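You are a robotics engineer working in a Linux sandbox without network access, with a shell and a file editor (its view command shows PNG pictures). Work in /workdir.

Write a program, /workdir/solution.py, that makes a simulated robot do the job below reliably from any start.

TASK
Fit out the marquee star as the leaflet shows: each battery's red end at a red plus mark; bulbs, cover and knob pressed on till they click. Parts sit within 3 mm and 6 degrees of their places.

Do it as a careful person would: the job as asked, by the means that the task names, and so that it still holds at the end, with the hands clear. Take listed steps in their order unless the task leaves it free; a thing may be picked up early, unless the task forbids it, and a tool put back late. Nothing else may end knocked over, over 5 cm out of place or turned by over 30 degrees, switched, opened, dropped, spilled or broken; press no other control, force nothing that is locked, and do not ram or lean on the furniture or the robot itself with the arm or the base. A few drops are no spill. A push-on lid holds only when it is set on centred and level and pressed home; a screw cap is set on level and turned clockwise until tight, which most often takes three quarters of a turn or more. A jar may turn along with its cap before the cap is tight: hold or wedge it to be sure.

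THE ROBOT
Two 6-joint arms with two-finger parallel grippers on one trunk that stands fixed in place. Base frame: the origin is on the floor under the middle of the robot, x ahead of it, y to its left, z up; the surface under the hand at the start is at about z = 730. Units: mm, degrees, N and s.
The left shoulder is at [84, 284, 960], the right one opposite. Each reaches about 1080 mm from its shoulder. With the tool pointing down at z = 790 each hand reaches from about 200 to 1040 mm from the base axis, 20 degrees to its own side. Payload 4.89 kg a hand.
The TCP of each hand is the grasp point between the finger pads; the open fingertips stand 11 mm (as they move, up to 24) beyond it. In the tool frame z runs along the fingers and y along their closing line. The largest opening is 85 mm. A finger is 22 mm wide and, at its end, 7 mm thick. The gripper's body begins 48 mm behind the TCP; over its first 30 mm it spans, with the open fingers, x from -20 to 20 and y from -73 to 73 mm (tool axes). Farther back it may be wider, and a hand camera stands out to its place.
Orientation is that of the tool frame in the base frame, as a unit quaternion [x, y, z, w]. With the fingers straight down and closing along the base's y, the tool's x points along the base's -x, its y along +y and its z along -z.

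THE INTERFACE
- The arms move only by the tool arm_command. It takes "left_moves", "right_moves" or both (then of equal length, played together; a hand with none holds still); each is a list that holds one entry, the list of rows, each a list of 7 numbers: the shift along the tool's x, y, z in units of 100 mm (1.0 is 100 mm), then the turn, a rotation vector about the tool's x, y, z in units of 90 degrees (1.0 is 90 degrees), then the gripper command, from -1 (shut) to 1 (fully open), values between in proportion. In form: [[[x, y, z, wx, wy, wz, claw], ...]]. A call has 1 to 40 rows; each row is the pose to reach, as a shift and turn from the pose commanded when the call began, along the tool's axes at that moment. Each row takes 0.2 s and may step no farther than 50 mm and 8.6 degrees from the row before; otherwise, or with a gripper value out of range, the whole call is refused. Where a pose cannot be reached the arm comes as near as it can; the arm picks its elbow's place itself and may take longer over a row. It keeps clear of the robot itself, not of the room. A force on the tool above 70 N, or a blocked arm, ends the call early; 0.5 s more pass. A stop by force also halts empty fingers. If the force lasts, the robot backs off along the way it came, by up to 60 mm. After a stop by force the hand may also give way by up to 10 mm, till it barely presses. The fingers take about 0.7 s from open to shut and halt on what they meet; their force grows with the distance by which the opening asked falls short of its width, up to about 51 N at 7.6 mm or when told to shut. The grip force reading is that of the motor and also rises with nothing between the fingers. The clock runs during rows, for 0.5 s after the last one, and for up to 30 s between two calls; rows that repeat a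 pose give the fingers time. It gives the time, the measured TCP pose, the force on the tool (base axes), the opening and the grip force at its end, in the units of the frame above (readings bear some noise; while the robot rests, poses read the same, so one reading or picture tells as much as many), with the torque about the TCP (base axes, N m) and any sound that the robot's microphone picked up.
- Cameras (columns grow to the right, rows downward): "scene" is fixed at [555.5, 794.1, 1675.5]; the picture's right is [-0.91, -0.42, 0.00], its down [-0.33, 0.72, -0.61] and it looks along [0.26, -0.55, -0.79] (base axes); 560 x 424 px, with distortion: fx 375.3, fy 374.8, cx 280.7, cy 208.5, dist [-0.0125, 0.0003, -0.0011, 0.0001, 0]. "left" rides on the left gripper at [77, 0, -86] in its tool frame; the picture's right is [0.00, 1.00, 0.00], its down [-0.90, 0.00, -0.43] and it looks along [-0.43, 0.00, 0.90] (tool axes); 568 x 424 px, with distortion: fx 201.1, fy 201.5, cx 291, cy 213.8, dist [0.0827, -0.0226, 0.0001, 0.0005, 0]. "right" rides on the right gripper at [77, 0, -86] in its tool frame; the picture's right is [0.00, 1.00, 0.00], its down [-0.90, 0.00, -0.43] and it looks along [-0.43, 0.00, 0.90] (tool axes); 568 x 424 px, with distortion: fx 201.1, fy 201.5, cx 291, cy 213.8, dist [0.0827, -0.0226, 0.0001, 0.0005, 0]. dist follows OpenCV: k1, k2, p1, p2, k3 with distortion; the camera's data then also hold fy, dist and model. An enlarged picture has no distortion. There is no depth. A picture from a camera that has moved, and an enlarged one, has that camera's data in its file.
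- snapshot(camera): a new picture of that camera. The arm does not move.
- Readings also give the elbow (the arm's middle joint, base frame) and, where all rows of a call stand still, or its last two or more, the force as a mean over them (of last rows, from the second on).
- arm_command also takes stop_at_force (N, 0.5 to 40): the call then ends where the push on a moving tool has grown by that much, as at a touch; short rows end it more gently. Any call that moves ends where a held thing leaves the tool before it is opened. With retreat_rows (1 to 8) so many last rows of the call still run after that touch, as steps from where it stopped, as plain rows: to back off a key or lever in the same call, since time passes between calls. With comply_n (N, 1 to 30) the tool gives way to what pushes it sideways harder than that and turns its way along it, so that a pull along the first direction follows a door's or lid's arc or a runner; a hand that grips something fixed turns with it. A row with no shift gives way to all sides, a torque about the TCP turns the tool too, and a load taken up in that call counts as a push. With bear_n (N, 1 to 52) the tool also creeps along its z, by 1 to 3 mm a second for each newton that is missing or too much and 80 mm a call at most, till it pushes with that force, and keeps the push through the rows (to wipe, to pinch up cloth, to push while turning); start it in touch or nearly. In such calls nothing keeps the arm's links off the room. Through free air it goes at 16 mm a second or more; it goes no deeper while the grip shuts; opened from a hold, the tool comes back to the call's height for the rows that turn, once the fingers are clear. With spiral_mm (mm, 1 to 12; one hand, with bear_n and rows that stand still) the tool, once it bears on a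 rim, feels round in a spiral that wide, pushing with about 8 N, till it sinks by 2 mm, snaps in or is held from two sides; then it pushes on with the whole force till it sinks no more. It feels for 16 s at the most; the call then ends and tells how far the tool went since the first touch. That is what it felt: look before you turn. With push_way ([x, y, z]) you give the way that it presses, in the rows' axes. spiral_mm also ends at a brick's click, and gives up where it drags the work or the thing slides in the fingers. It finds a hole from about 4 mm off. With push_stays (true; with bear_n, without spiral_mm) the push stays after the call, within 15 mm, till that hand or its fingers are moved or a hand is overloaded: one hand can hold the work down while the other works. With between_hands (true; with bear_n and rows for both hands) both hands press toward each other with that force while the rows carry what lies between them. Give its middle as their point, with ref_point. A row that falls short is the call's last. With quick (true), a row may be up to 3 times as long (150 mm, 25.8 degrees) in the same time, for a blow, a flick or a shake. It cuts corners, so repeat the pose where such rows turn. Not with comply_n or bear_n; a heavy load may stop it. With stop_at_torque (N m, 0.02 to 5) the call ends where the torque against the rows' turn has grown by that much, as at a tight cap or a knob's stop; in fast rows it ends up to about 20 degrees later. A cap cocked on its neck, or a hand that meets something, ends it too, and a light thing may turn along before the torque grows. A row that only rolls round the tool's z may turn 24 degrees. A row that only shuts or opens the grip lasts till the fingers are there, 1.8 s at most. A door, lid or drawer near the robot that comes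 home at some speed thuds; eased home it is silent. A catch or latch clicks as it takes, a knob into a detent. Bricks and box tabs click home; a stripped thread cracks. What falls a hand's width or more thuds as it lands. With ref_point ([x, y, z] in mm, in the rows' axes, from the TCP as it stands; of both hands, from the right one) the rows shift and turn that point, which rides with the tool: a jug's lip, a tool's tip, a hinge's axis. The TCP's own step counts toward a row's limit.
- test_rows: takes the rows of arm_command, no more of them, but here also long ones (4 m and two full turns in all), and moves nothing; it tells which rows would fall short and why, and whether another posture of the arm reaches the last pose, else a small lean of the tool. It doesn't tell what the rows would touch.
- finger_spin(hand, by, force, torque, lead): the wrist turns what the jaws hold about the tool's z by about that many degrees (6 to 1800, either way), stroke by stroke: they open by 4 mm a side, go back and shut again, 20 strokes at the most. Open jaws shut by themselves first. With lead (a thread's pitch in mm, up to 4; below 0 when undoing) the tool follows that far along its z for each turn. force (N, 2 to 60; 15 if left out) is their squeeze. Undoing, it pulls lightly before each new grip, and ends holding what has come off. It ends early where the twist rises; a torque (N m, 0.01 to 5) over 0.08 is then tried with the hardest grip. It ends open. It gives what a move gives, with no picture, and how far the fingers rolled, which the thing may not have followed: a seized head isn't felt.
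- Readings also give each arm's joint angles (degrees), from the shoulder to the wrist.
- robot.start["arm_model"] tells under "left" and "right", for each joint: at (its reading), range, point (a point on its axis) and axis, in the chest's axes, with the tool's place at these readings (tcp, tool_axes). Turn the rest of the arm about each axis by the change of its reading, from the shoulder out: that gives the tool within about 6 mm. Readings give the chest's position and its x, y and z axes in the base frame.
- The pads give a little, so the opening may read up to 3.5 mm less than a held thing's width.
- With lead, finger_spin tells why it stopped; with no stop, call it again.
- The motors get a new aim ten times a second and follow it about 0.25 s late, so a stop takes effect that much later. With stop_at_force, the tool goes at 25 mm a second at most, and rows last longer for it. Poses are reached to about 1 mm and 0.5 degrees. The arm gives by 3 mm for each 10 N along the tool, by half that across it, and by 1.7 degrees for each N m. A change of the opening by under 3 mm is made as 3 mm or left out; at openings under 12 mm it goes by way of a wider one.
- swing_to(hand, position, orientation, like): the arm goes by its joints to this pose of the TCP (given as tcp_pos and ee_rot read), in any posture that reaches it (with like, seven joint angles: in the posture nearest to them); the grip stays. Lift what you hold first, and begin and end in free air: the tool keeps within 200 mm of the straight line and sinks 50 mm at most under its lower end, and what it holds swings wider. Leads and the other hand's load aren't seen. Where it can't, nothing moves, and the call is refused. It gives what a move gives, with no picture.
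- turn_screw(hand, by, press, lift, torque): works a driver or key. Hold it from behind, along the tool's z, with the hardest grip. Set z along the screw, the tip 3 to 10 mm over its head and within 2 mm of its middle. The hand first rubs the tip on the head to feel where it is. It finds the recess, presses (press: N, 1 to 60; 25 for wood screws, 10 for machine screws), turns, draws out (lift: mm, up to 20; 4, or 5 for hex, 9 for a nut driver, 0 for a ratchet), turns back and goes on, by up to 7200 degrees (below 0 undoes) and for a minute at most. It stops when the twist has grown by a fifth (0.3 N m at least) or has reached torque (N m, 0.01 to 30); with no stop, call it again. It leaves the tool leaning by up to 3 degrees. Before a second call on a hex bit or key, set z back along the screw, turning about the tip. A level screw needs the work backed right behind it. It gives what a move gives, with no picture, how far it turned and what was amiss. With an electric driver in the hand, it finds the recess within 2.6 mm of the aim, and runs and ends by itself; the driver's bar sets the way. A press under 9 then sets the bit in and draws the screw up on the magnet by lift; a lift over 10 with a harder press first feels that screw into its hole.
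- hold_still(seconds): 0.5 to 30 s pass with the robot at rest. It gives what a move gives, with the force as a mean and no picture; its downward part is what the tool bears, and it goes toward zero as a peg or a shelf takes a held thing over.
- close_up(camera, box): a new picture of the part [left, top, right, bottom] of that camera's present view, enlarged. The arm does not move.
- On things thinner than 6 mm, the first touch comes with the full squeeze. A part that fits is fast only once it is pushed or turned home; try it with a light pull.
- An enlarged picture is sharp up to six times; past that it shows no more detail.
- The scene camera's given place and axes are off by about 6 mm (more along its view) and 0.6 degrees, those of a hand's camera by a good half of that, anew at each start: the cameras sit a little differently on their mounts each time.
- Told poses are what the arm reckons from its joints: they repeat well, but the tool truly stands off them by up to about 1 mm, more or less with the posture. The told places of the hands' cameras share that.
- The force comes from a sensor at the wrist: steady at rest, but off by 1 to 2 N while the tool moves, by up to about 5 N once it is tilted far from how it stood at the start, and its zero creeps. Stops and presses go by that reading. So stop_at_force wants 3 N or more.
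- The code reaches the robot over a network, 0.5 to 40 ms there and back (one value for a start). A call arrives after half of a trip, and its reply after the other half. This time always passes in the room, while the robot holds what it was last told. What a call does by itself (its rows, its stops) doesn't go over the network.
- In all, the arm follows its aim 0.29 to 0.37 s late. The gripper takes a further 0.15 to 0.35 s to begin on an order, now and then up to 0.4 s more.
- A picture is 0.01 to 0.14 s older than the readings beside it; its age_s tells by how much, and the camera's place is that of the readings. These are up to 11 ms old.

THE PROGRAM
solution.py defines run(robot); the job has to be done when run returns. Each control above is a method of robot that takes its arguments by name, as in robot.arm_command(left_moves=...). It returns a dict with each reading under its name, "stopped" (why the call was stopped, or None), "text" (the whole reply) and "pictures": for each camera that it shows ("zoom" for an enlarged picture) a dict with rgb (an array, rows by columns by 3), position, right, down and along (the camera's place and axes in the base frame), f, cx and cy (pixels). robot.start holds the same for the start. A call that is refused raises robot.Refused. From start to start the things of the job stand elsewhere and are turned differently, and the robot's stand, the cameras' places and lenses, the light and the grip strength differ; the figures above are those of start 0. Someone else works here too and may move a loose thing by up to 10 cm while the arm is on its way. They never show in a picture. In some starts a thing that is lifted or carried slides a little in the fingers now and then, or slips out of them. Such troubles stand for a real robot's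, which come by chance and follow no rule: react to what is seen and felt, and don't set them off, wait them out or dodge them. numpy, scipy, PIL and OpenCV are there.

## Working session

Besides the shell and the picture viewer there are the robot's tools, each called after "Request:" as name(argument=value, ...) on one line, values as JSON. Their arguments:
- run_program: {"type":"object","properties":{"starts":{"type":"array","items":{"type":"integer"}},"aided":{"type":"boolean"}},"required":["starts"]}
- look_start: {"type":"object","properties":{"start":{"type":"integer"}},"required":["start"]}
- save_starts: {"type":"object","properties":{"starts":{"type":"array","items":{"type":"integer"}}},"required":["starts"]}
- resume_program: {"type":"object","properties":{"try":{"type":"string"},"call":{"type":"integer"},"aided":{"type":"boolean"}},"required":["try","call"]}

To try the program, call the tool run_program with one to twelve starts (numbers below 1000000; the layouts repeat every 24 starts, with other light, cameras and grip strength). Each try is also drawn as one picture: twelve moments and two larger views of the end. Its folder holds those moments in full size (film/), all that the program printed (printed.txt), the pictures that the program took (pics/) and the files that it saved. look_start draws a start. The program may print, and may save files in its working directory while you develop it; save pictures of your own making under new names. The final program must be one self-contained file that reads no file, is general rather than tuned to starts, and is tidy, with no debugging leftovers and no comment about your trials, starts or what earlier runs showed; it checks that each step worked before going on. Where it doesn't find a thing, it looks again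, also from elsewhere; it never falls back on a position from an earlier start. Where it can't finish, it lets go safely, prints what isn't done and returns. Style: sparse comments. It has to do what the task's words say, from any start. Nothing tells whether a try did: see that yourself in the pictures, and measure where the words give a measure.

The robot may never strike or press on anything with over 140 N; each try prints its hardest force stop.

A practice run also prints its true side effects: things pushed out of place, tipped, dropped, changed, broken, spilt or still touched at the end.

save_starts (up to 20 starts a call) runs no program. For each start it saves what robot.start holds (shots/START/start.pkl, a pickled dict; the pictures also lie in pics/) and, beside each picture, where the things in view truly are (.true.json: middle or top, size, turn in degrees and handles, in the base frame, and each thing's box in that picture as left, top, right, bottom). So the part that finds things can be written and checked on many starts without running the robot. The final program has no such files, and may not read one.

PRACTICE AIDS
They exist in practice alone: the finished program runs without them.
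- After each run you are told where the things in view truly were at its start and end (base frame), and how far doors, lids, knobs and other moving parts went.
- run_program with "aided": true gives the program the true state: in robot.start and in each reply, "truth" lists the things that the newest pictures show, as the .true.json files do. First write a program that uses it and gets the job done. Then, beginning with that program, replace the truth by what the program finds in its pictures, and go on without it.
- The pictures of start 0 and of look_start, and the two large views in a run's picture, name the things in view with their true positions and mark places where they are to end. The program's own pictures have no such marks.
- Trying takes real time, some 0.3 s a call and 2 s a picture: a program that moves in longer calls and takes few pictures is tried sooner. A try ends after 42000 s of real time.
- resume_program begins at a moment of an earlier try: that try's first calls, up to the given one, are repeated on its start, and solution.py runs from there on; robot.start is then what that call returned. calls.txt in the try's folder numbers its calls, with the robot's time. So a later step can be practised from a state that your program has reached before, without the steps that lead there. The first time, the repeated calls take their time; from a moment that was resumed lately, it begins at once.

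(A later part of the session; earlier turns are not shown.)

View /tmp/a.png

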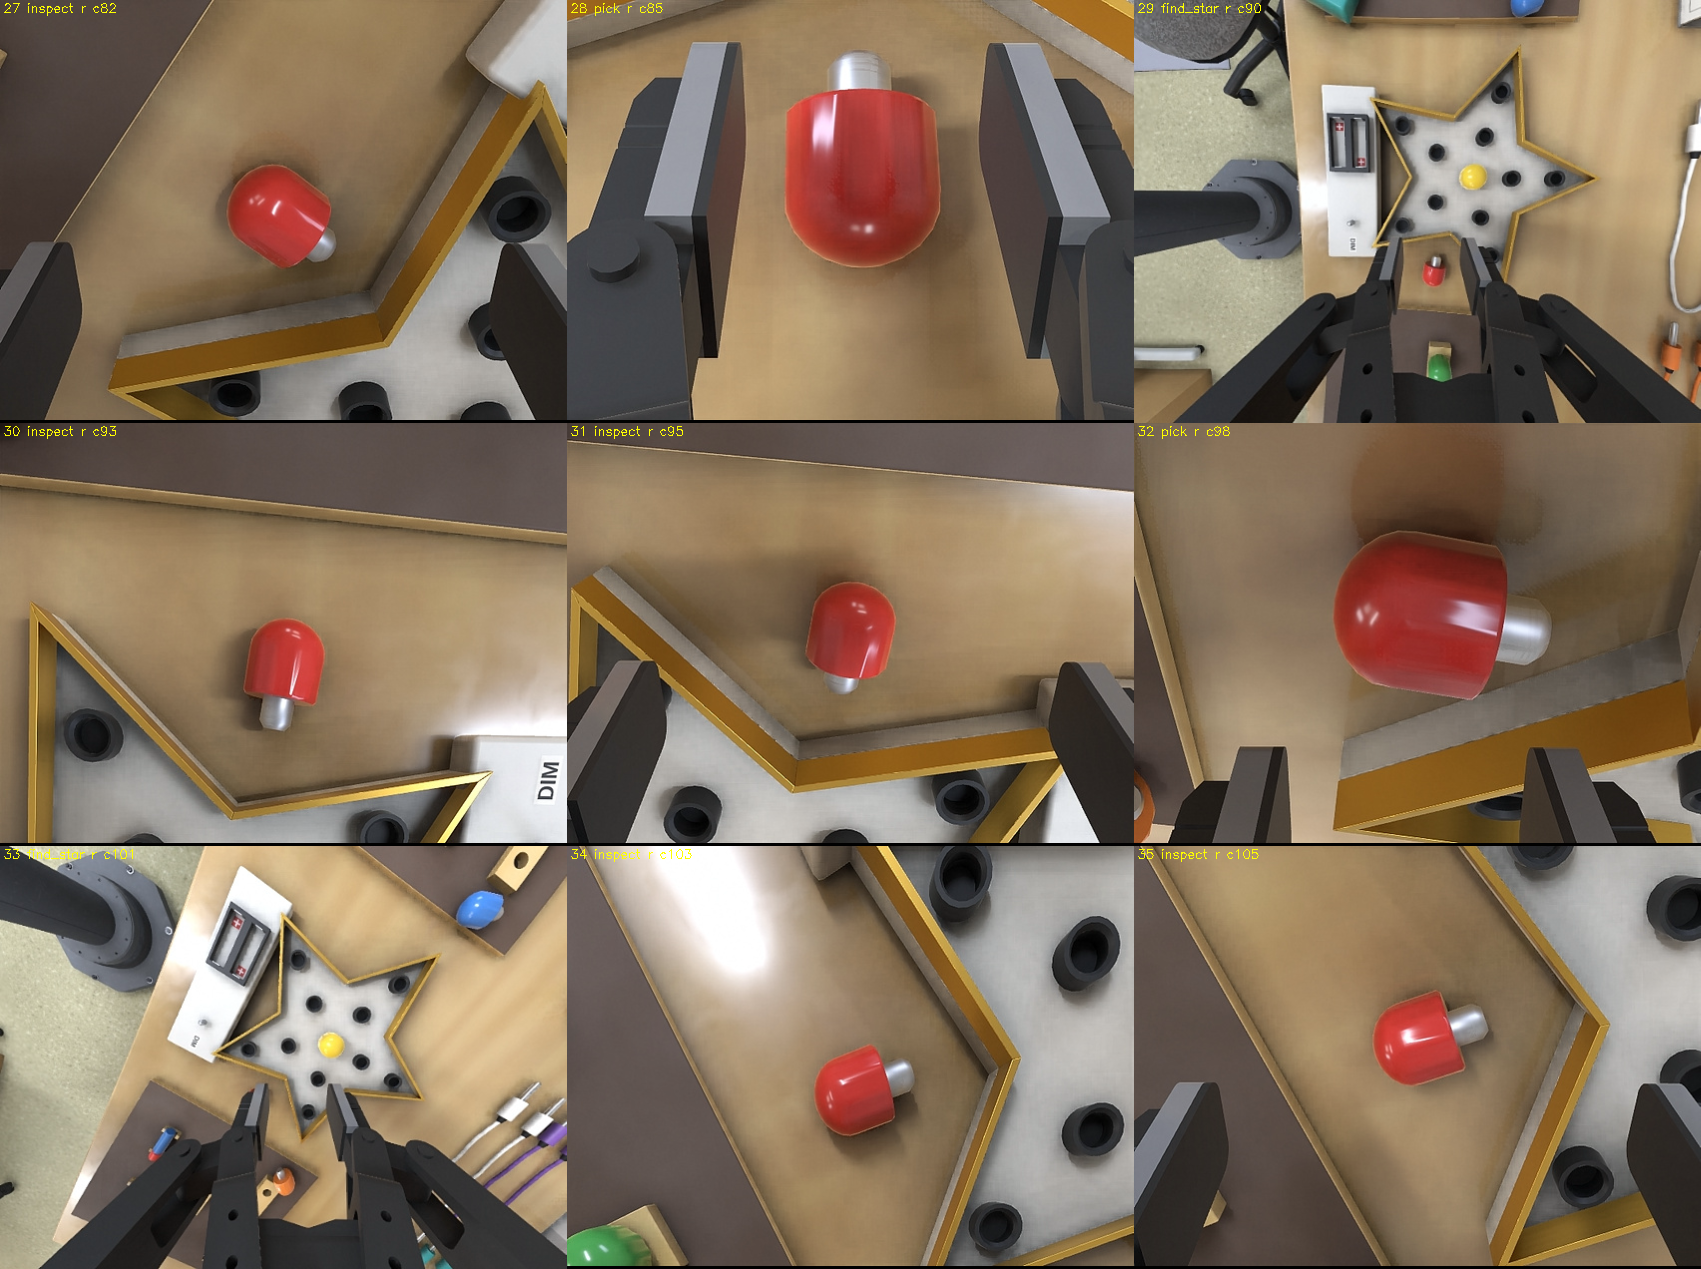

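```bash
cd /workdir && wc -l src/*.py && cat build.sh && cat src/a_base.py
```

```text
  273 src/a_base.py
  132 src/b_outline.py
  127 src/c_star.py
  215 src/d_parts.py
  118 src/dev.py
  153 src/e_desk.py
  153 src/f_plan.py
  315 src/g_job.py
  332 src/h_job.py
 1818 total
#!/bin/bash
cd /workdir
if [ "$1" = final ]; then cat src/[a-z]_*.py > solution.py; else cat src/[a-z]_*.py src/dev.py $1 > solution.py; fi
python3 -m py_compile solution.py
import functools
import itertools
import re

import cv2
import numpy as np
from scipy import ndimage
from scipy.optimize import least_squares
from scipy.spatial.transform import Rotation

X, Y, Z = np.eye(3)
TABLE = 730.0
CAMERA_AT = (77.0, 0.0, -85.7)


class Trouble(Exception):
    """A step did not work."""


class OutOfReach(Trouble):
    pass


class NotFound(Trouble):
    pass


# ---------------------------------------------------------------- geometry

def unit(v):
    return v / np.linalg.norm(v, axis=-1, keepdims=True)


def turn(axis, degrees):
    return Rotation.from_rotvec(np.asarray(axis, float) * degrees, degrees=True).as_matrix()


def heading(degrees):
    return np.array([np.cos(np.radians(degrees)), np.sin(np.radians(degrees)), 0.0])


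def bearing(v):
    return np.degrees(np.arctan2(v[1], v[0]))


def angle(a, b):
    return np.degrees(np.arccos(np.clip(unit(a) @ unit(b), -1, 1)))


def wrap(degrees, period=360):
    return (degrees + period / 2) % period - period / 2


def axes_from(z, x):
    """Right-handed axes with this z and an x as near as possible to the given one."""
    z = unit(z)
    y = unit(np.cross(z, x))
    return np.column_stack([np.cross(y, z), y, z])


class Pose:
    def __init__(self, p=(0, 0, 0), R=None):
        self.p = np.array(p, float)
        self.R = np.eye(3) if R is None else np.array(R, float)
        self.x, self.y, self.z = self.R.T

    def __matmul__(self, other):
        return Pose(self(other.p), self.R @ other.R)

    def __call__(self, points):
        return np.asarray(points, float) @ self.R.T + self.p

    def inv(self):
        return Pose(-self.R.T @ self.p, self.R.T)

    def shifted(self, by):
        return Pose(self.p + by, self.R)


class View:
    """A picture, with the place of the camera as told and as corrected by its hand's calibration."""

    def __init__(self, picture, arm):
        self.rgb = np.asarray(picture["rgb"], np.uint8)
        self.shades = self.rgb.astype(np.float32) / 255
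        axes = axes_from(np.array(picture["along"]), np.array(picture["right"]))
        self.told = Pose(picture["position"] + arm.bias, axes)
        self.f = np.array([picture["f"], picture.get("fy", picture["f"])])
        self.c = np.array([picture["cx"], picture["cy"]])
        self.dist = np.array(picture.get("dist", np.zeros(5)), float)
        self.arm, self.opening = arm, arm.opening

    def colours(self):
        return Colours(self)

    @property
    def pose(self):
        return self.told @ self.arm.correction

    @property
    def tool(self):
        return self.told @ self.arm.mount.inv()

    def project(self, points):
        pose = self.pose
        q = (np.asarray(points, float) - pose.p) @ pose.R
        depth = np.maximum(q[..., 2], 1.0)
        x, y = q[..., 0] / depth, q[..., 1] / depth
        if self.dist.any():
            k1, k2, p1, p2, k3 = self.dist
            r2 = np.minimum(x * x + y * y, 3.2)
            k = 1 + r2 * (k1 + r2 * (k2 + r2 * k3))
            x, y = x * k + 2 * p1 * x * y + p2 * (r2 + 2 * x * x), y * k + p1 * (r2 + 2 * y * y) + 2 * p2 * x * y
        return np.stack([x, y], -1) * self.f + self.c

    def rays(self, pixels):
        matrix = np.array([[self.f[0], 0, self.c[0]], [0, self.f[1], self.c[1]], [0, 0, 1]])
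        xy = cv2.undistortPoints(np.asarray(pixels, float).reshape(-1, 1, 2), matrix, self.dist).reshape(-1, 2)
        return unit(np.column_stack([xy, np.ones(len(xy))]) @ self.pose.R.T)

    def on_level(self, pixels, z):
        rays, eye = self.rays(pixels), self.pose.p
        return eye + rays * ((z - eye[2]) / rays[:, 2:])

    def scale_at(self, point):
        """Pixels to the mm."""
        return self.f[0] / max((point - self.pose.p) @ self.pose.z, 20)

    def shows(self, pixels, margin=2):
        size = np.array(self.rgb.shape[1::-1])
        return np.all((pixels >= margin) & (pixels <= size - 1 - margin), -1)


# ---------------------------------------------------------------- the arms

class Arm:
    def __init__(self, robot, side):
        self.robot, self.side = robot, side
        self.bias, self.correction, self.white = np.zeros(3), Pose(), np.ones(3, np.float32)
        self.skew, self.claw, self.clicked = np.zeros(3), 1.0, False
        self.part = self.held = self.width = None
        start = self.read(robot.start)
        self.lens = View(start["pictures"][side], self)
        self.mount = Pose(CAMERA_AT, self.pose.R.T @ self.lens.told.R)
        model = start["arm_model"][side]
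        point, across = np.array(model["point"]), np.array(model["axis"][1])
        flat = point - np.outer(point @ across, across)
        self.shoulder = point[0] + start["chest position"]
        self.upper, self.fore = np.linalg.norm(flat[3] - flat[1]), np.linalg.norm(flat[4] - flat[3])
        self.offset = (point[5] - point[0]) @ across
        to_tcp = np.array(model["tcp"]) - point[5]
        self.link = abs(to_tcp @ model["axis"][5])
        self.hand = abs(to_tcp @ model["axis"][6])

    def read(self, reply):
        self.reply = reply
        axes = Rotation.from_quat(reply[self.side + "_ee_rot"]).as_matrix()
        self.pose = Pose(reply[self.side + "_tcp_pos"] + self.bias + self.skew, axes)
        self.opening = reply[self.side + "_opening"]
        self.clicked |= bool(re.search("heard.*(snap|click)", reply.get("text", "")))
        return reply

    def wrist(self, p, z):
        """The wrist's middle, the normal of the arm's plane and the direction of the last link."""
        middle = p - self.hand * z
        out = middle - self.shoulder
        swing = bearing(out) - np.degrees(np.arcsin(np.clip(self.offset / np.hypot(*out[:2]), -1, 1)))
        across = heading(swing + 90)
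        return middle, across, unit(np.cross(z, across))

    def roll(self, pose):
        link = self.wrist(pose.p, pose.z)[2]
        return np.degrees(np.arctan2(np.cross(-link, pose.x) @ pose.z, -link @ pose.x))

    def rolled(self, p, z, roll):
        return Pose(p, axes_from(z, -self.wrist(p, z)[2]) @ turn(Z, roll))

    def slack(self, pose):
        """By how many mm the arm could stretch further."""
        middle, across, link = self.wrist(pose.p, pose.z)
        return self.upper + self.fore - np.linalg.norm(middle - self.link * link - self.offset * across - self.shoulder)

    def reaches(self, pose):
        return 14 < self.slack(pose) < 520 and abs(self.roll(pose)) < 168

    def between(self, a, b, step=40.0):
        """Poses from a to b on a straight line, with the wrist rolling the way its joint allows."""
        roll_a, roll_b = self.roll(a), self.roll(b)
        n = max(1, int(np.ceil(np.linalg.norm(b.p - a.p) / step)))
        while True:
            way = [self.rolled(a.p + s * (b.p - a.p), unit(a.z + s * (b.z - a.z)), roll_a + s * (roll_b - roll_a))
                   for s in np.arange(1, n + 1) / n]
            worst = max(np.degrees(Rotation.from_matrix(u.R.T @ v.R).magnitude()) for u, v in zip([a] + way, way))
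            if worst < 8.2:
                return way
            n = max(n + 1, int(np.ceil(n * worst / 8.0)))

    def command(self, poses, **options):
        back = self.pose.inv()
        rows = []
        for pose in poses:
            step = back @ pose
            rows.append([*map(float, step.p / 100), *map(float, Rotation.from_matrix(step.R).as_rotvec(degrees=True) / 90), self.claw])
        return self.read(self.robot.arm_command(**{self.side + "_moves": [rows]}, **options))

    def go(self, *goals, step=40.0, rest=1, **options):
        """Moves through the goals; tells whether the arm got there without a stop."""
        way = []
        for goal in goals:
            way += self.between(way[-1] if way else self.pose, goal, step)
        way += [way[-1]] * rest
        while way:
            n = 1
            while n < min(40, len(way)) and Rotation.from_matrix(self.pose.R.T @ way[n].R).magnitude() < 2.6:
                n += 1
            if self.command(way[:n], **options)["stopped"]:
                return False
            way = way[n:]
        return True

    def move(self, *goals, **options):
        if not self.go(*goals, **options):
            raise Trouble(self.reply["stopped"])

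    def rise(self, mm):
        self.go(self.pose.shifted(mm * Z), step=10, rest=0)

    def bear(self, force, poses):
        self.command(poses, bear_n=force, push_way=list(map(float, -Z @ self.pose.R)))

    def holds(self):
        return self.part is not None and self.opening > self.width - 5

    def set_opening(self, mm):
        self.claw = float(np.clip(mm / 42.5 - 1, -1, 1))

    def grip(self, mm):
        self.set_opening(mm)
        self.command([self.pose] * 3)

    def viewed(self, picture):
        """Takes in a picture, and brings the readings of the tool in line with the camera's place."""
        view = View(picture, self)
        self.skew = self.skew + view.tool.p - self.pose.p
        self.read(self.reply)
        return view

    def snapshot(self):
        return self.viewed(self.robot.snapshot(camera=self.side)["pictures"][self.side])

    def close_up(self, point, radius):
        """An enlarged picture of the ball of this radius about the point."""
        self.lens.told = self.pose @ self.mount
        pixels = self.lens.project(point + radius * BALL)
        size = np.array(self.lens.rgb.shape[1::-1])
        half = size / 2 * np.clip(np.max(np.ptp(pixels, axis=0) / size), 1 / 6, 0.95)
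        middle = np.clip((pixels.min(0) + pixels.max(0)) / 2, half, size - half)
        box = [int(round(v)) for v in (*(middle - half), *(middle + half))]
        return self.viewed(self.robot.close_up(camera=self.side, box=box)["pictures"]["zoom"])

    def aimed(self, point, distance, R, off=0.0):
        """The tool pose with axes R whose camera has the point that far ahead, off degrees above its middle."""
        ahead = self.mount.R @ turn(X, off) @ Z
        return Pose(point - R @ (self.mount.p + distance * ahead), R)


BALL = unit(np.array([v for v in itertools.product((-1.0, 0.0, 1.0), repeat=3) if any(v)]))


def leaning(way, tilt):
    """Tool axes pointing down and by tilt degrees toward the bearing way, the camera on the side away from it."""
    return turn(Z, way) @ turn(Y, 180 - tilt)
```

```bash
cd /workdir && cat src/d_parts.py src/e_desk.py
```

```text
# ---------------------------------------------------------------- colours

def chroma(rgb):
    share = np.asarray(rgb, np.float32)
    share = share / (share.sum(-1, keepdims=True) + 12)
    red, green, blue = np.moveaxis(share, -1, 0)
    return (red - green) * 0.707 + 1j * (red + green - 2 * blue) * 0.408


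WOOD, MAT = chroma((177, 149, 112)), chroma((97, 82, 77))
# Each paint with its range of tones, in degrees round from the wood's tone.
PAINTS = {"yellow": ((205, 178, 67), 12, 50), "green": ((82, 158, 89), 60, 132), "teal": ((72, 166, 170), 134, 167),
          "blue": ((71, 126, 202), 168, 198), "purple": ((113, 81, 154), 200, 250), "pink": ((228, 140, 177), 252, 305),
          "red": ((184, 60, 57), 306, 331), "orange": ((213, 121, 69), 332, 351)}


class Colours:
    def __init__(self, view):
        rgb = cv2.GaussianBlur(view.rgb.astype(np.float32), (0, 0), 0.6) / view.arm.white
        self.chroma, self.value = chroma(rgb), rgb.mean(2)
        self.free = ~behind_fingers(view, 3)
        tone = np.degrees(np.angle(self.chroma / WOOD - 0.5)) % 360
        self.masks, self.gleam = {}, disc(round(view.f[0] / 90))
        for paint, (_, low, high) in PAINTS.items():
            mask = (tone >= low - 1) & (tone < high + 1) & (self.strength(paint) > 0.45) & (self.value > 22) & self.free
            self.masks[paint] = cv2.morphologyEx(mask.astype(np.uint8), cv2.MORPH_OPEN, np.ones((3, 3), np.uint8)) > 0

    def strength(self, paint):
        full = chroma(PAINTS[paint][0])
        ground = WOOD * np.clip((full / WOOD).real, 0, 1)
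        return ((self.chroma - ground) / (full - ground)).real

    def likeness(self, paints):
        maps = []
        for paint in paints:
            aside = np.abs(((self.chroma - WOOD / 2) / (chroma(PAINTS[paint][0]) - WOOD / 2)).imag)
            maps.append(np.clip(self.strength(paint) - 1.5 * np.maximum(aside - 0.25, 0), -0.3, 1))
        return np.max(maps, 0).astype(np.float32)

    def mask(self, paints):
        mask = np.any([self.masks[paint] for paint in paints], 0).astype(np.uint8)
        return ndimage.binary_fill_holes(cv2.morphologyEx(mask, cv2.MORPH_CLOSE, self.gleam))

    def grounds(self):
        """Where the picture shows wood (1) or a dark mat (2)."""
        tint = cv2.blur(np.dstack([self.chroma.real, self.chroma.imag]), (3, 3)) @ np.array([1, 1j]) / WOOD
        wood = (np.abs(np.angle(tint, deg=True)) < 11) & (np.abs(tint) > 0.55) & (np.abs(tint) < 1.5) & self.free
        bright = np.percentile(self.value[wood], 70) if wood.sum() > 500 else 170
        mat = (np.abs(tint - MAT / WOOD) < 0.33) & (self.value < 0.76 * bright) & (self.value > 0.2 * bright)
        return np.where(mat, 2, wood).astype(np.uint8)


# ---------------------------------------------------------------- the parts
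# A part's z is its axis: from a bulb's stem to its dome, from the knob's hole to its top, toward a battery's red end.

class Kind:
    def __init__(self, name, body, thickness, stem=()):
        self.name, self.body, self.thickness = name, body, thickness
        self.pieces = [body] + list(stem)
        self.solid = np.vstack(self.pieces)
        self.middle = (body.min(0) + body.max(0)) / 2


def rounded_box(half_x, half_y, height, r):
    ball = lathe([(r * np.cos(a), r * np.sin(a)) for a in np.radians([-75, -30, 0, 30, 75])], 8)
    return (box((r - half_x, half_x - r), (r - half_y, half_y - r), (r - 0.3, height - r))[:, None] + ball).reshape(-1, 3)


BULB = Kind("bulb", lathe([(13, 0), (13.85, 1), (13.85, 16.5), (12.7, 20.3), (9.9, 23.6), (5.5, 26), (1, 27)]), (9.5, 19),
            [lathe([(5.5, 0), (5.5, -8), (3.3, -11)], 12)])
KNOB = Kind("knob", lathe([(11, 0), (11, 16.1), (9.5, 18)]), (6, 16))
BATTERY = Kind("battery", lathe([(5.5, -24.7), (7, -23.2), (7, 23.2), (5.5, 24.7)], 20), (4, 9.4))
COVER = Kind("cover", rounded_box(34.5, 25.6, 19.3, 3), (12, 40))
SORTS = [(BULB, (paint,)) for paint in ("yellow", "red", "blue", "orange", "purple", "green")] + [
    (BATTERY, ("blue", "red")), (KNOB, ("pink",)), (COVER, ("teal",))]


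class Part:
    """A loose part: first only spotted, with a pose once it has been fitted to close views."""

    def __init__(self, sort, at, rating=0.0):
        self.sort, (self.kind, self.paints) = sort, sort
        self.at, self.rating, self.pose = np.array(at, float), rating, None
        self.failures, self.moves, self.blocked = 0, 0, []

    def put(self, pose):
        self.pose, self.at = pose, pose(self.kind.middle)


def spots_of(view, sort):
    """The middles (pixels) of the patches that are as thick as a part of this sort, each with its thickness."""
    kind, paints = sort
    mask = view.colours.mask(paints[:1])
    labels, _ = ndimage.label(mask)
    inside = cv2.distanceTransform(mask.astype(np.uint8), cv2.DIST_L2, 5)
    found = []
    for label, window in enumerate(ndimage.find_objects(labels), 1):
        v, u = np.nonzero(labels[window] == label)
        pixels = np.column_stack([u + window[1].start, v + window[0].start])
        if len(pixels) < 20 or view.rays(pixels[:1])[0, 2] > -0.3:
            continue
        scale = view.scale_at(view.on_level(pixels.mean(0), TABLE + 20)[0])
        radius = (inside[pixels[:, 1], pixels[:, 0]] + 0.3) / scale
        span = 17.5 if kind is BULB else 60
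        left = np.ones(len(pixels), bool)
        while left.any():
            k = np.argmax(radius * left)
            if not kind.thickness[0] <= radius[k] <= kind.thickness[1]:
                break
            distance = np.linalg.norm(pixels - pixels[k], axis=1) / scale
            found.append((pixels[distance < span].mean(0), radius[k]))
            left &= distance > 1.25 * span
    return found


def painted_at(view, sort, at):
    """Whether the view has the sort's paint about this point; None if it does not show the point."""
    ball = at + 16 * BALL
    near = silhouette(view, [ball])
    if (at - view.pose.p) @ view.pose.z < 40 or not view.shows(view.project(ball)).all() or not view.colours.free[near].all():
        return None
    return bool(view.colours.mask(sort[1][:1])[near].mean() > 0.03)


def meeting(views, pixels):
    """The point nearest to the rays through these pixels, and by how much they miss it."""
    rays = [view.rays(uv)[0] for view, uv in zip(views, pixels)]
    across = [np.eye(3) - np.outer(ray, ray) for ray in rays]
    point = np.linalg.lstsq(sum(across), sum(a @ view.pose.p for a, view in zip(across, views)), rcond=None)[0]
    return point, max(np.linalg.norm(a @ (point - view.pose.p)) for a, view in zip(across, views))


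def overlap(view, mask, body):
    """How well the body's silhouette covers the mask about it, from 0 to 1."""
    pixels = view.project(body)
    pad = 7 * view.scale_at(body.mean(0))
    (u0, v0), (u1, v1) = np.clip([pixels.min(0) - pad, pixels.max(0) + pad], 0, mask.shape[::-1]).astype(int)
    if min(u1 - u0, v1 - v0) < 3:
        return 0.0
    drawn = np.zeros((v1 - v0, u1 - u0), np.uint8)
    cv2.fillConvexPoly(drawn, cv2.convexHull(np.clip(pixels - (u0, v0), -9999, 9999).round().astype(np.int32)), 1)
    drawn, seen = (drawn > 0) & view.colours.free[v0:v1, u0:u1], mask[v0:v1, u0:u1]
    return np.sum(drawn & seen) / max(np.sum(drawn | seen), 1)


def part_outline(view, sort, body=0, **options):
    others = view.colours.mask([paint for paint in PAINTS if paint not in sort[1] + ("yellow", "orange")])
    hidden = ~view.colours.free | (cv2.morphologyEx(others.astype(np.uint8), cv2.MORPH_OPEN, np.ones((9, 9), np.uint8)) > 0)
    return Outline(view, view.colours.likeness(sort[1]), body, hidden, **options)


def refine(views, sort, pose, spread, reaches=(3, 1.5, 1)):
    """The pose fitted to the part's outline in the views, and the agreement."""
    kind = sort[0]
    outlines = [part_outline(view, sort) for view in views]
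    about, back = pose @ Pose(kind.middle), Pose(-kind.middle)
    x = fit_outlines(outlines, lambda x: [(nudged(about, x) @ back)(kind.body)], spread, reaches)
    return nudged(about, x) @ back, agreement(outlines)


def attitudes(kind):
    if kind is COVER:
        return [turn(Z, yaw) @ lean for yaw in range(0, 180, 10) for lean in (np.eye(3), turn(X, 90), turn(Y, 90))]
    rings = [(0, 360), (30, 45), (60, 30), (90, 15), (120, 30), (150, 45), (180, 360)]
    return [turn(Z, yaw) @ turn(Y, tilt) for tilt, step in rings for yaw in range(0, 360, step)]


def measure(views, sort, at):
    """The pose of the part that is seen at this point, or None if no such part fits there."""
    kind, paints = sort
    patch = np.array([0, 0, -6.5]) if kind is BATTERY else kind.middle - (kind is BULB) * Z
    masks = [view.colours.mask(paints) for view in views]

    def cover(pose):
        return np.mean([overlap(view, mask, pose(kind.body)) for view, mask in zip(views, masks)])

    guesses = sorted((Pose(at - R @ patch, R) for R in attitudes(kind)), key=cover, reverse=True)
    tried, best = [], (0.0, None)
    for guess in guesses[:14]:
        if len(tried) < 3 and all(angle(guess.z, other.z) > 40 for other in tried):
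            tried.append(guess)
            pose, agreed = refine(views, sort, guess, [8, 8, 8, 30, 30, 30], (4, 3, 1.5, 1))
            covered = cover(pose)
            if agreed > 0.5 and covered > 0.6 and agreed + covered > best[0]:
                best = (agreed + covered, pose)
            if best[0] > 1.8 and kind is not KNOB:
                break
    return best[1]


def parts_in(views):
    """The parts that both close views show."""
    parts = []
    for sort in SORTS:
        first, second = (spots_of(view, sort) for view in views[:2])
        for spot, _ in first:
            pairs = [meeting(views[:2], (spot, other)) for other, _ in second]
            pairs = [(miss, at) for at, miss in pairs if miss < 6 and TABLE - 5 < at[2] < TABLE + 55]
            if pairs:
                parts.append(Part(sort, min(pairs, key=lambda pair: pair[0])[1]))
    return parts


def hole_shown(view, pose):
    """Whether the knob's end that faces the camera has the hole, and which end that is (-1 for the pose's bottom)."""
    facing = unit(view.pose.p - pose(KNOB.middle)) @ pose.z
    if abs(facing) < 0.45:
        return None, 0
    end = 18.0 if facing > 0 else 0.0
    value = cv2.blur(view.colours.value, (3, 3))
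    middle, ring = (cv2.remap(value, view.project(pose(lathe([(r, end) for r in radii], 16)))[None].astype(np.float32), None,
                              cv2.INTER_LINEAR) for radii in ((1, 2, 3, 4), (7,)))
    return np.percentile(middle, 10) < 0.9 * np.percentile(ring, 30), np.sign(facing)


# ---------------------------------------------------------------- the table and what stands on it

BOARD_TOP, RACK_TOP, CLUTTER_TOP, TALL = 9.0, 20.0, 14.0, 900.0
MARGINS = (0, 2, 4, 6, 10, 16)


def disc(radius):
    return cv2.getStructuringElement(cv2.MORPH_ELLIPSE, (2 * radius + 1,) * 2)


def grown(mask, cells):
    change = cv2.dilate if cells > 0 else cv2.erode
    return change(mask.astype(np.uint8), disc(abs(cells))) > 0


def patches(mask, least):
    labels, _ = ndimage.label(mask)
    sizes = np.bincount(labels.ravel())
    return [labels == k for k in np.argsort(-sizes) if k and sizes[k] >= least]


class Desk(Plan):
    def __init__(self):
        super().__init__((200, 1450), (-900, 1000), 2)
        self.top = self.boards = self.racks = self.bare = self.clutter = np.zeros(self.shape, bool)
        self.fixed = np.zeros(self.shape, np.float32)

    def oblong(self, mask):
        (x, y), size, yaw = cv2.minAreaRect(self.xy[mask].astype(np.float32))
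        return self.polygon(cv2.boxPoints(((x, y), size, yaw)))

    def star_area(self, star):
        return self.polygon(star(star_polygon(146, 71)), False) | self.polygon(star(BASE))

    def learn(self, views, star):
        """Finds the table top, the boards with their racks, and what stands high."""
        wood, mat, rack, beside_rack, pale, seen = np.zeros((6, *self.shape), bool)
        for view in views:
            grounds = view.colours.grounds()
            ground, valid = self.seen(view, TABLE, grounds)
            wood |= valid & (ground == 1)
            seen |= valid
            white = (np.abs(view.colours.chroma) < 0.04) & (view.colours.value > 90)
            pale |= valid & (self.seen(view, TABLE, white.astype(np.uint8))[0] > 0)
            ground, valid = self.seen(view, TABLE + BOARD_TOP, grounds)
            mat |= valid & (ground == 2)
            ground, valid = self.seen(view, TABLE + RACK_TOP, grounds)
            rack |= valid & (ground == 1)
            beside_rack |= valid & (ground == 2)
        own = self.star_area(star)
        level = grown(grown(grown(grown(wood | mat | own, 2), -2), -8), 8)
        top = next((patch for patch in patches(level, 20000) if patch[self.index(star.p)]), None)
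        if top is None:
            raise Trouble("the table top was not seen")
        x, y = self.xy[..., 0], self.xy[..., 1]
        front = np.median(x[top.argmax(0), 0][top.any(0)])
        near = top[(x[:, 0] > front + 20) & (x[:, 0] < front + 260)]
        right, left = np.median(y[0, near.argmax(1)]), np.median(y[0, ::-1][near[:, ::-1].argmax(1)])
        self.top = (x > front) & (y > right) & (y < left) & (x < x[top].max())
        self.boards = np.zeros(self.shape, bool)
        for patch in patches(grown(grown(mat & self.top & (x < front + 400) & ~grown(own, 4), -3), 3), 5000):
            self.boards |= grown(self.oblong(patch), 1)
        self.racks = np.zeros(self.shape, bool)
        for patch in patches(grown(grown(rack & ~beside_rack & ~mat & grown(self.boards, -2), -2), 2), 150):
            self.racks |= self.oblong(patch)
        self.racks &= ~grown(beside_rack, -1)
        self.bare = self.top & np.where(self.boards, mat, wood)
        behind = self.top & (x > star.p[0] + 100) & ~grown(own | self.boards, 6)
        self.clutter = behind & grown(grown(~self.bare, -1), 1) & (x > front + 440)
        for patch in patches(grown(grown(grown(grown(pale & ~wood & behind, 2), -2), -6), 6), 2500):
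            slope = np.cumsum(np.maximum.accumulate(grown(patch, 3), 0), 0) * self.cell * 1.2
            self.fixed = np.maximum(self.fixed, np.where(slope > 0, slope + 6, 0).astype(np.float32))
            self.top = self.top & (slope == 0)
        # The room round the table: wall and shelf, the chair's back, and the bag on the chair with its handles.
        self.fixed[(x < front - 190) & (y > left - 285)] = 90
        self.fixed[(x < front - 300) & (y > left - 230)] = 250
        self.fixed[(x > front + 680) | (x > front + 350) & (y < right - 12) | (x < front - 60) & (y > left + 5)] = TALL

    def revise(self, views):
        """Close views show the racks more exactly."""
        seen = [self.seen(view, TABLE + RACK_TOP, view.colours.grounds()) for view in views]
        wood = np.all([valid & (ground == 1) for ground, valid in seen], 0) & grown(self.boards, -4)
        mat = np.any([valid & (ground == 2) for ground, valid in seen], 0)
        self.racks = (self.racks | grown(grown(wood, -3), 3)) & ~grown(grown(mat, -1), 1)

    def explain(self, point):
        """What looked like clutter about this point is a part."""
        self.clutter = self.clutter & (np.linalg.norm(self.xy - point[:2], axis=2) > 42)

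    def ground(self, point):
        return TABLE + BOARD_TOP * self.boards[self.index(point)]

    def relief(self, star, bodies):
        """The heights of everything, with the star and these convex bodies."""
        height = np.max([self.fixed, RACK_TOP * self.racks, BOARD_TOP * self.boards, CLUTTER_TOP * self.clutter], 0).astype(np.float32)
        rim = self.polygon(star(star_polygon(146, 71)), False)
        height[rim] = RIM_TOP
        height[self.polygon(star(star_polygon(135, 65.5)), False)] = 12
        height += TABLE
        shaft = lathe([(3, BASE_TOP), (3, 34)], 8) + SHAFT_AT
        for body in [star(BASE), star(shaft)] + star_bodies(star) + list(bodies):
            levels = np.linspace(body[:, 2].mean(), body[:, 2].max(), 4)
            for low, high in zip([0, *levels[1:3]], levels[1:]):
                area = self.polygon(body[body[:, 2] >= low])
                height[area] = np.maximum(height[area], high)
        return Relief(self, height)


class Relief:
    def __init__(self, plan, height):
        self.plan = plan
        self.heights = np.stack([cv2.dilate(height, disc(margin // plan.cell)) for margin in MARGINS])

    def gaps(self, points):
        i, j = self.plan.index(points)
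        return points[:, 2] - self.heights[:, i, j]

    def room(self, points):
        """About how many mm of room the points have; a gap from above counts for more, as heights are known well."""
        return np.minimum(np.array(MARGINS)[:, None] + 1.0, 2.5 * self.gaps(points)).max(0).min()

    def lift(self, points):
        """By how much the points have to rise to pass well over everything."""
        return max(0.0, 14 - self.gaps(points)[-1].min(), TABLE + 57 - points[:, 2].min())


@functools.lru_cache(None)
def hand_points(opening):
    """Points on the gripper and its camera, in the tool's frame."""
    tip, y = fingertip(opening), opening / 2
    back = tip - np.arange(3, 40, 4.0)
    finger = np.vstack([box(np.linspace(-11, 11, 7), (y + 0.5, y + 3.5, y + 7), (tip,)),
                        box((-11, 11), (y + 0.5, y + 3.5, y + 7), back),
                        box((-7.5, -2.5, 2.5, 7.5), (y + 10, y + 13), back[1:] + 1),
                        box((-15, 0, 15), y + np.arange(0, 16, 5), (tip - 38, tip - 50)),
                        box((-12, 0, 12), y + np.arange(20, 34, 6), (tip - 44, tip - 54)),
                        box((-21, 21), np.linspace(6, y + 14, 6), (tip - 62, -60, -80)),
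                        box((-15, 15), (y + 38, 70), (-55, -80))])
    camera = np.vstack([box((x,), (-19, -6, 6, 19), (z,)) for x, z in ((62, -89), (76, -83), (91, -77), (97, -92), (103, -106))])
    return np.vstack([finger, finger * (1, -1, 1), camera, lathe([(41, z) for z in (-97, -125, -160, -200)], 16)])


def arm_points(arm, pose, opening):
    middle, across, link = arm.wrist(pose.p, pose.z)
    joint = middle - arm.link * link
    forearm = joint - arm.offset * across
    span = forearm - arm.shoulder
    bend = np.arccos(np.clip((span @ span + arm.fore ** 2 - arm.upper ** 2) / (2 * arm.fore * np.linalg.norm(span)), -1, 1))
    to_elbow = -arm.fore * turn(across, np.degrees(bend)) @ unit(span)
    joints = np.array([middle, joint, (joint + forearm) / 2, *(forearm + s * to_elbow for s in (0, 0.2, 0.45, 0.7, 1))])
    return np.vstack([pose(hand_points(round(opening))), (joints[:, None] + 58 * BALL).reshape(-1, 3)])
```

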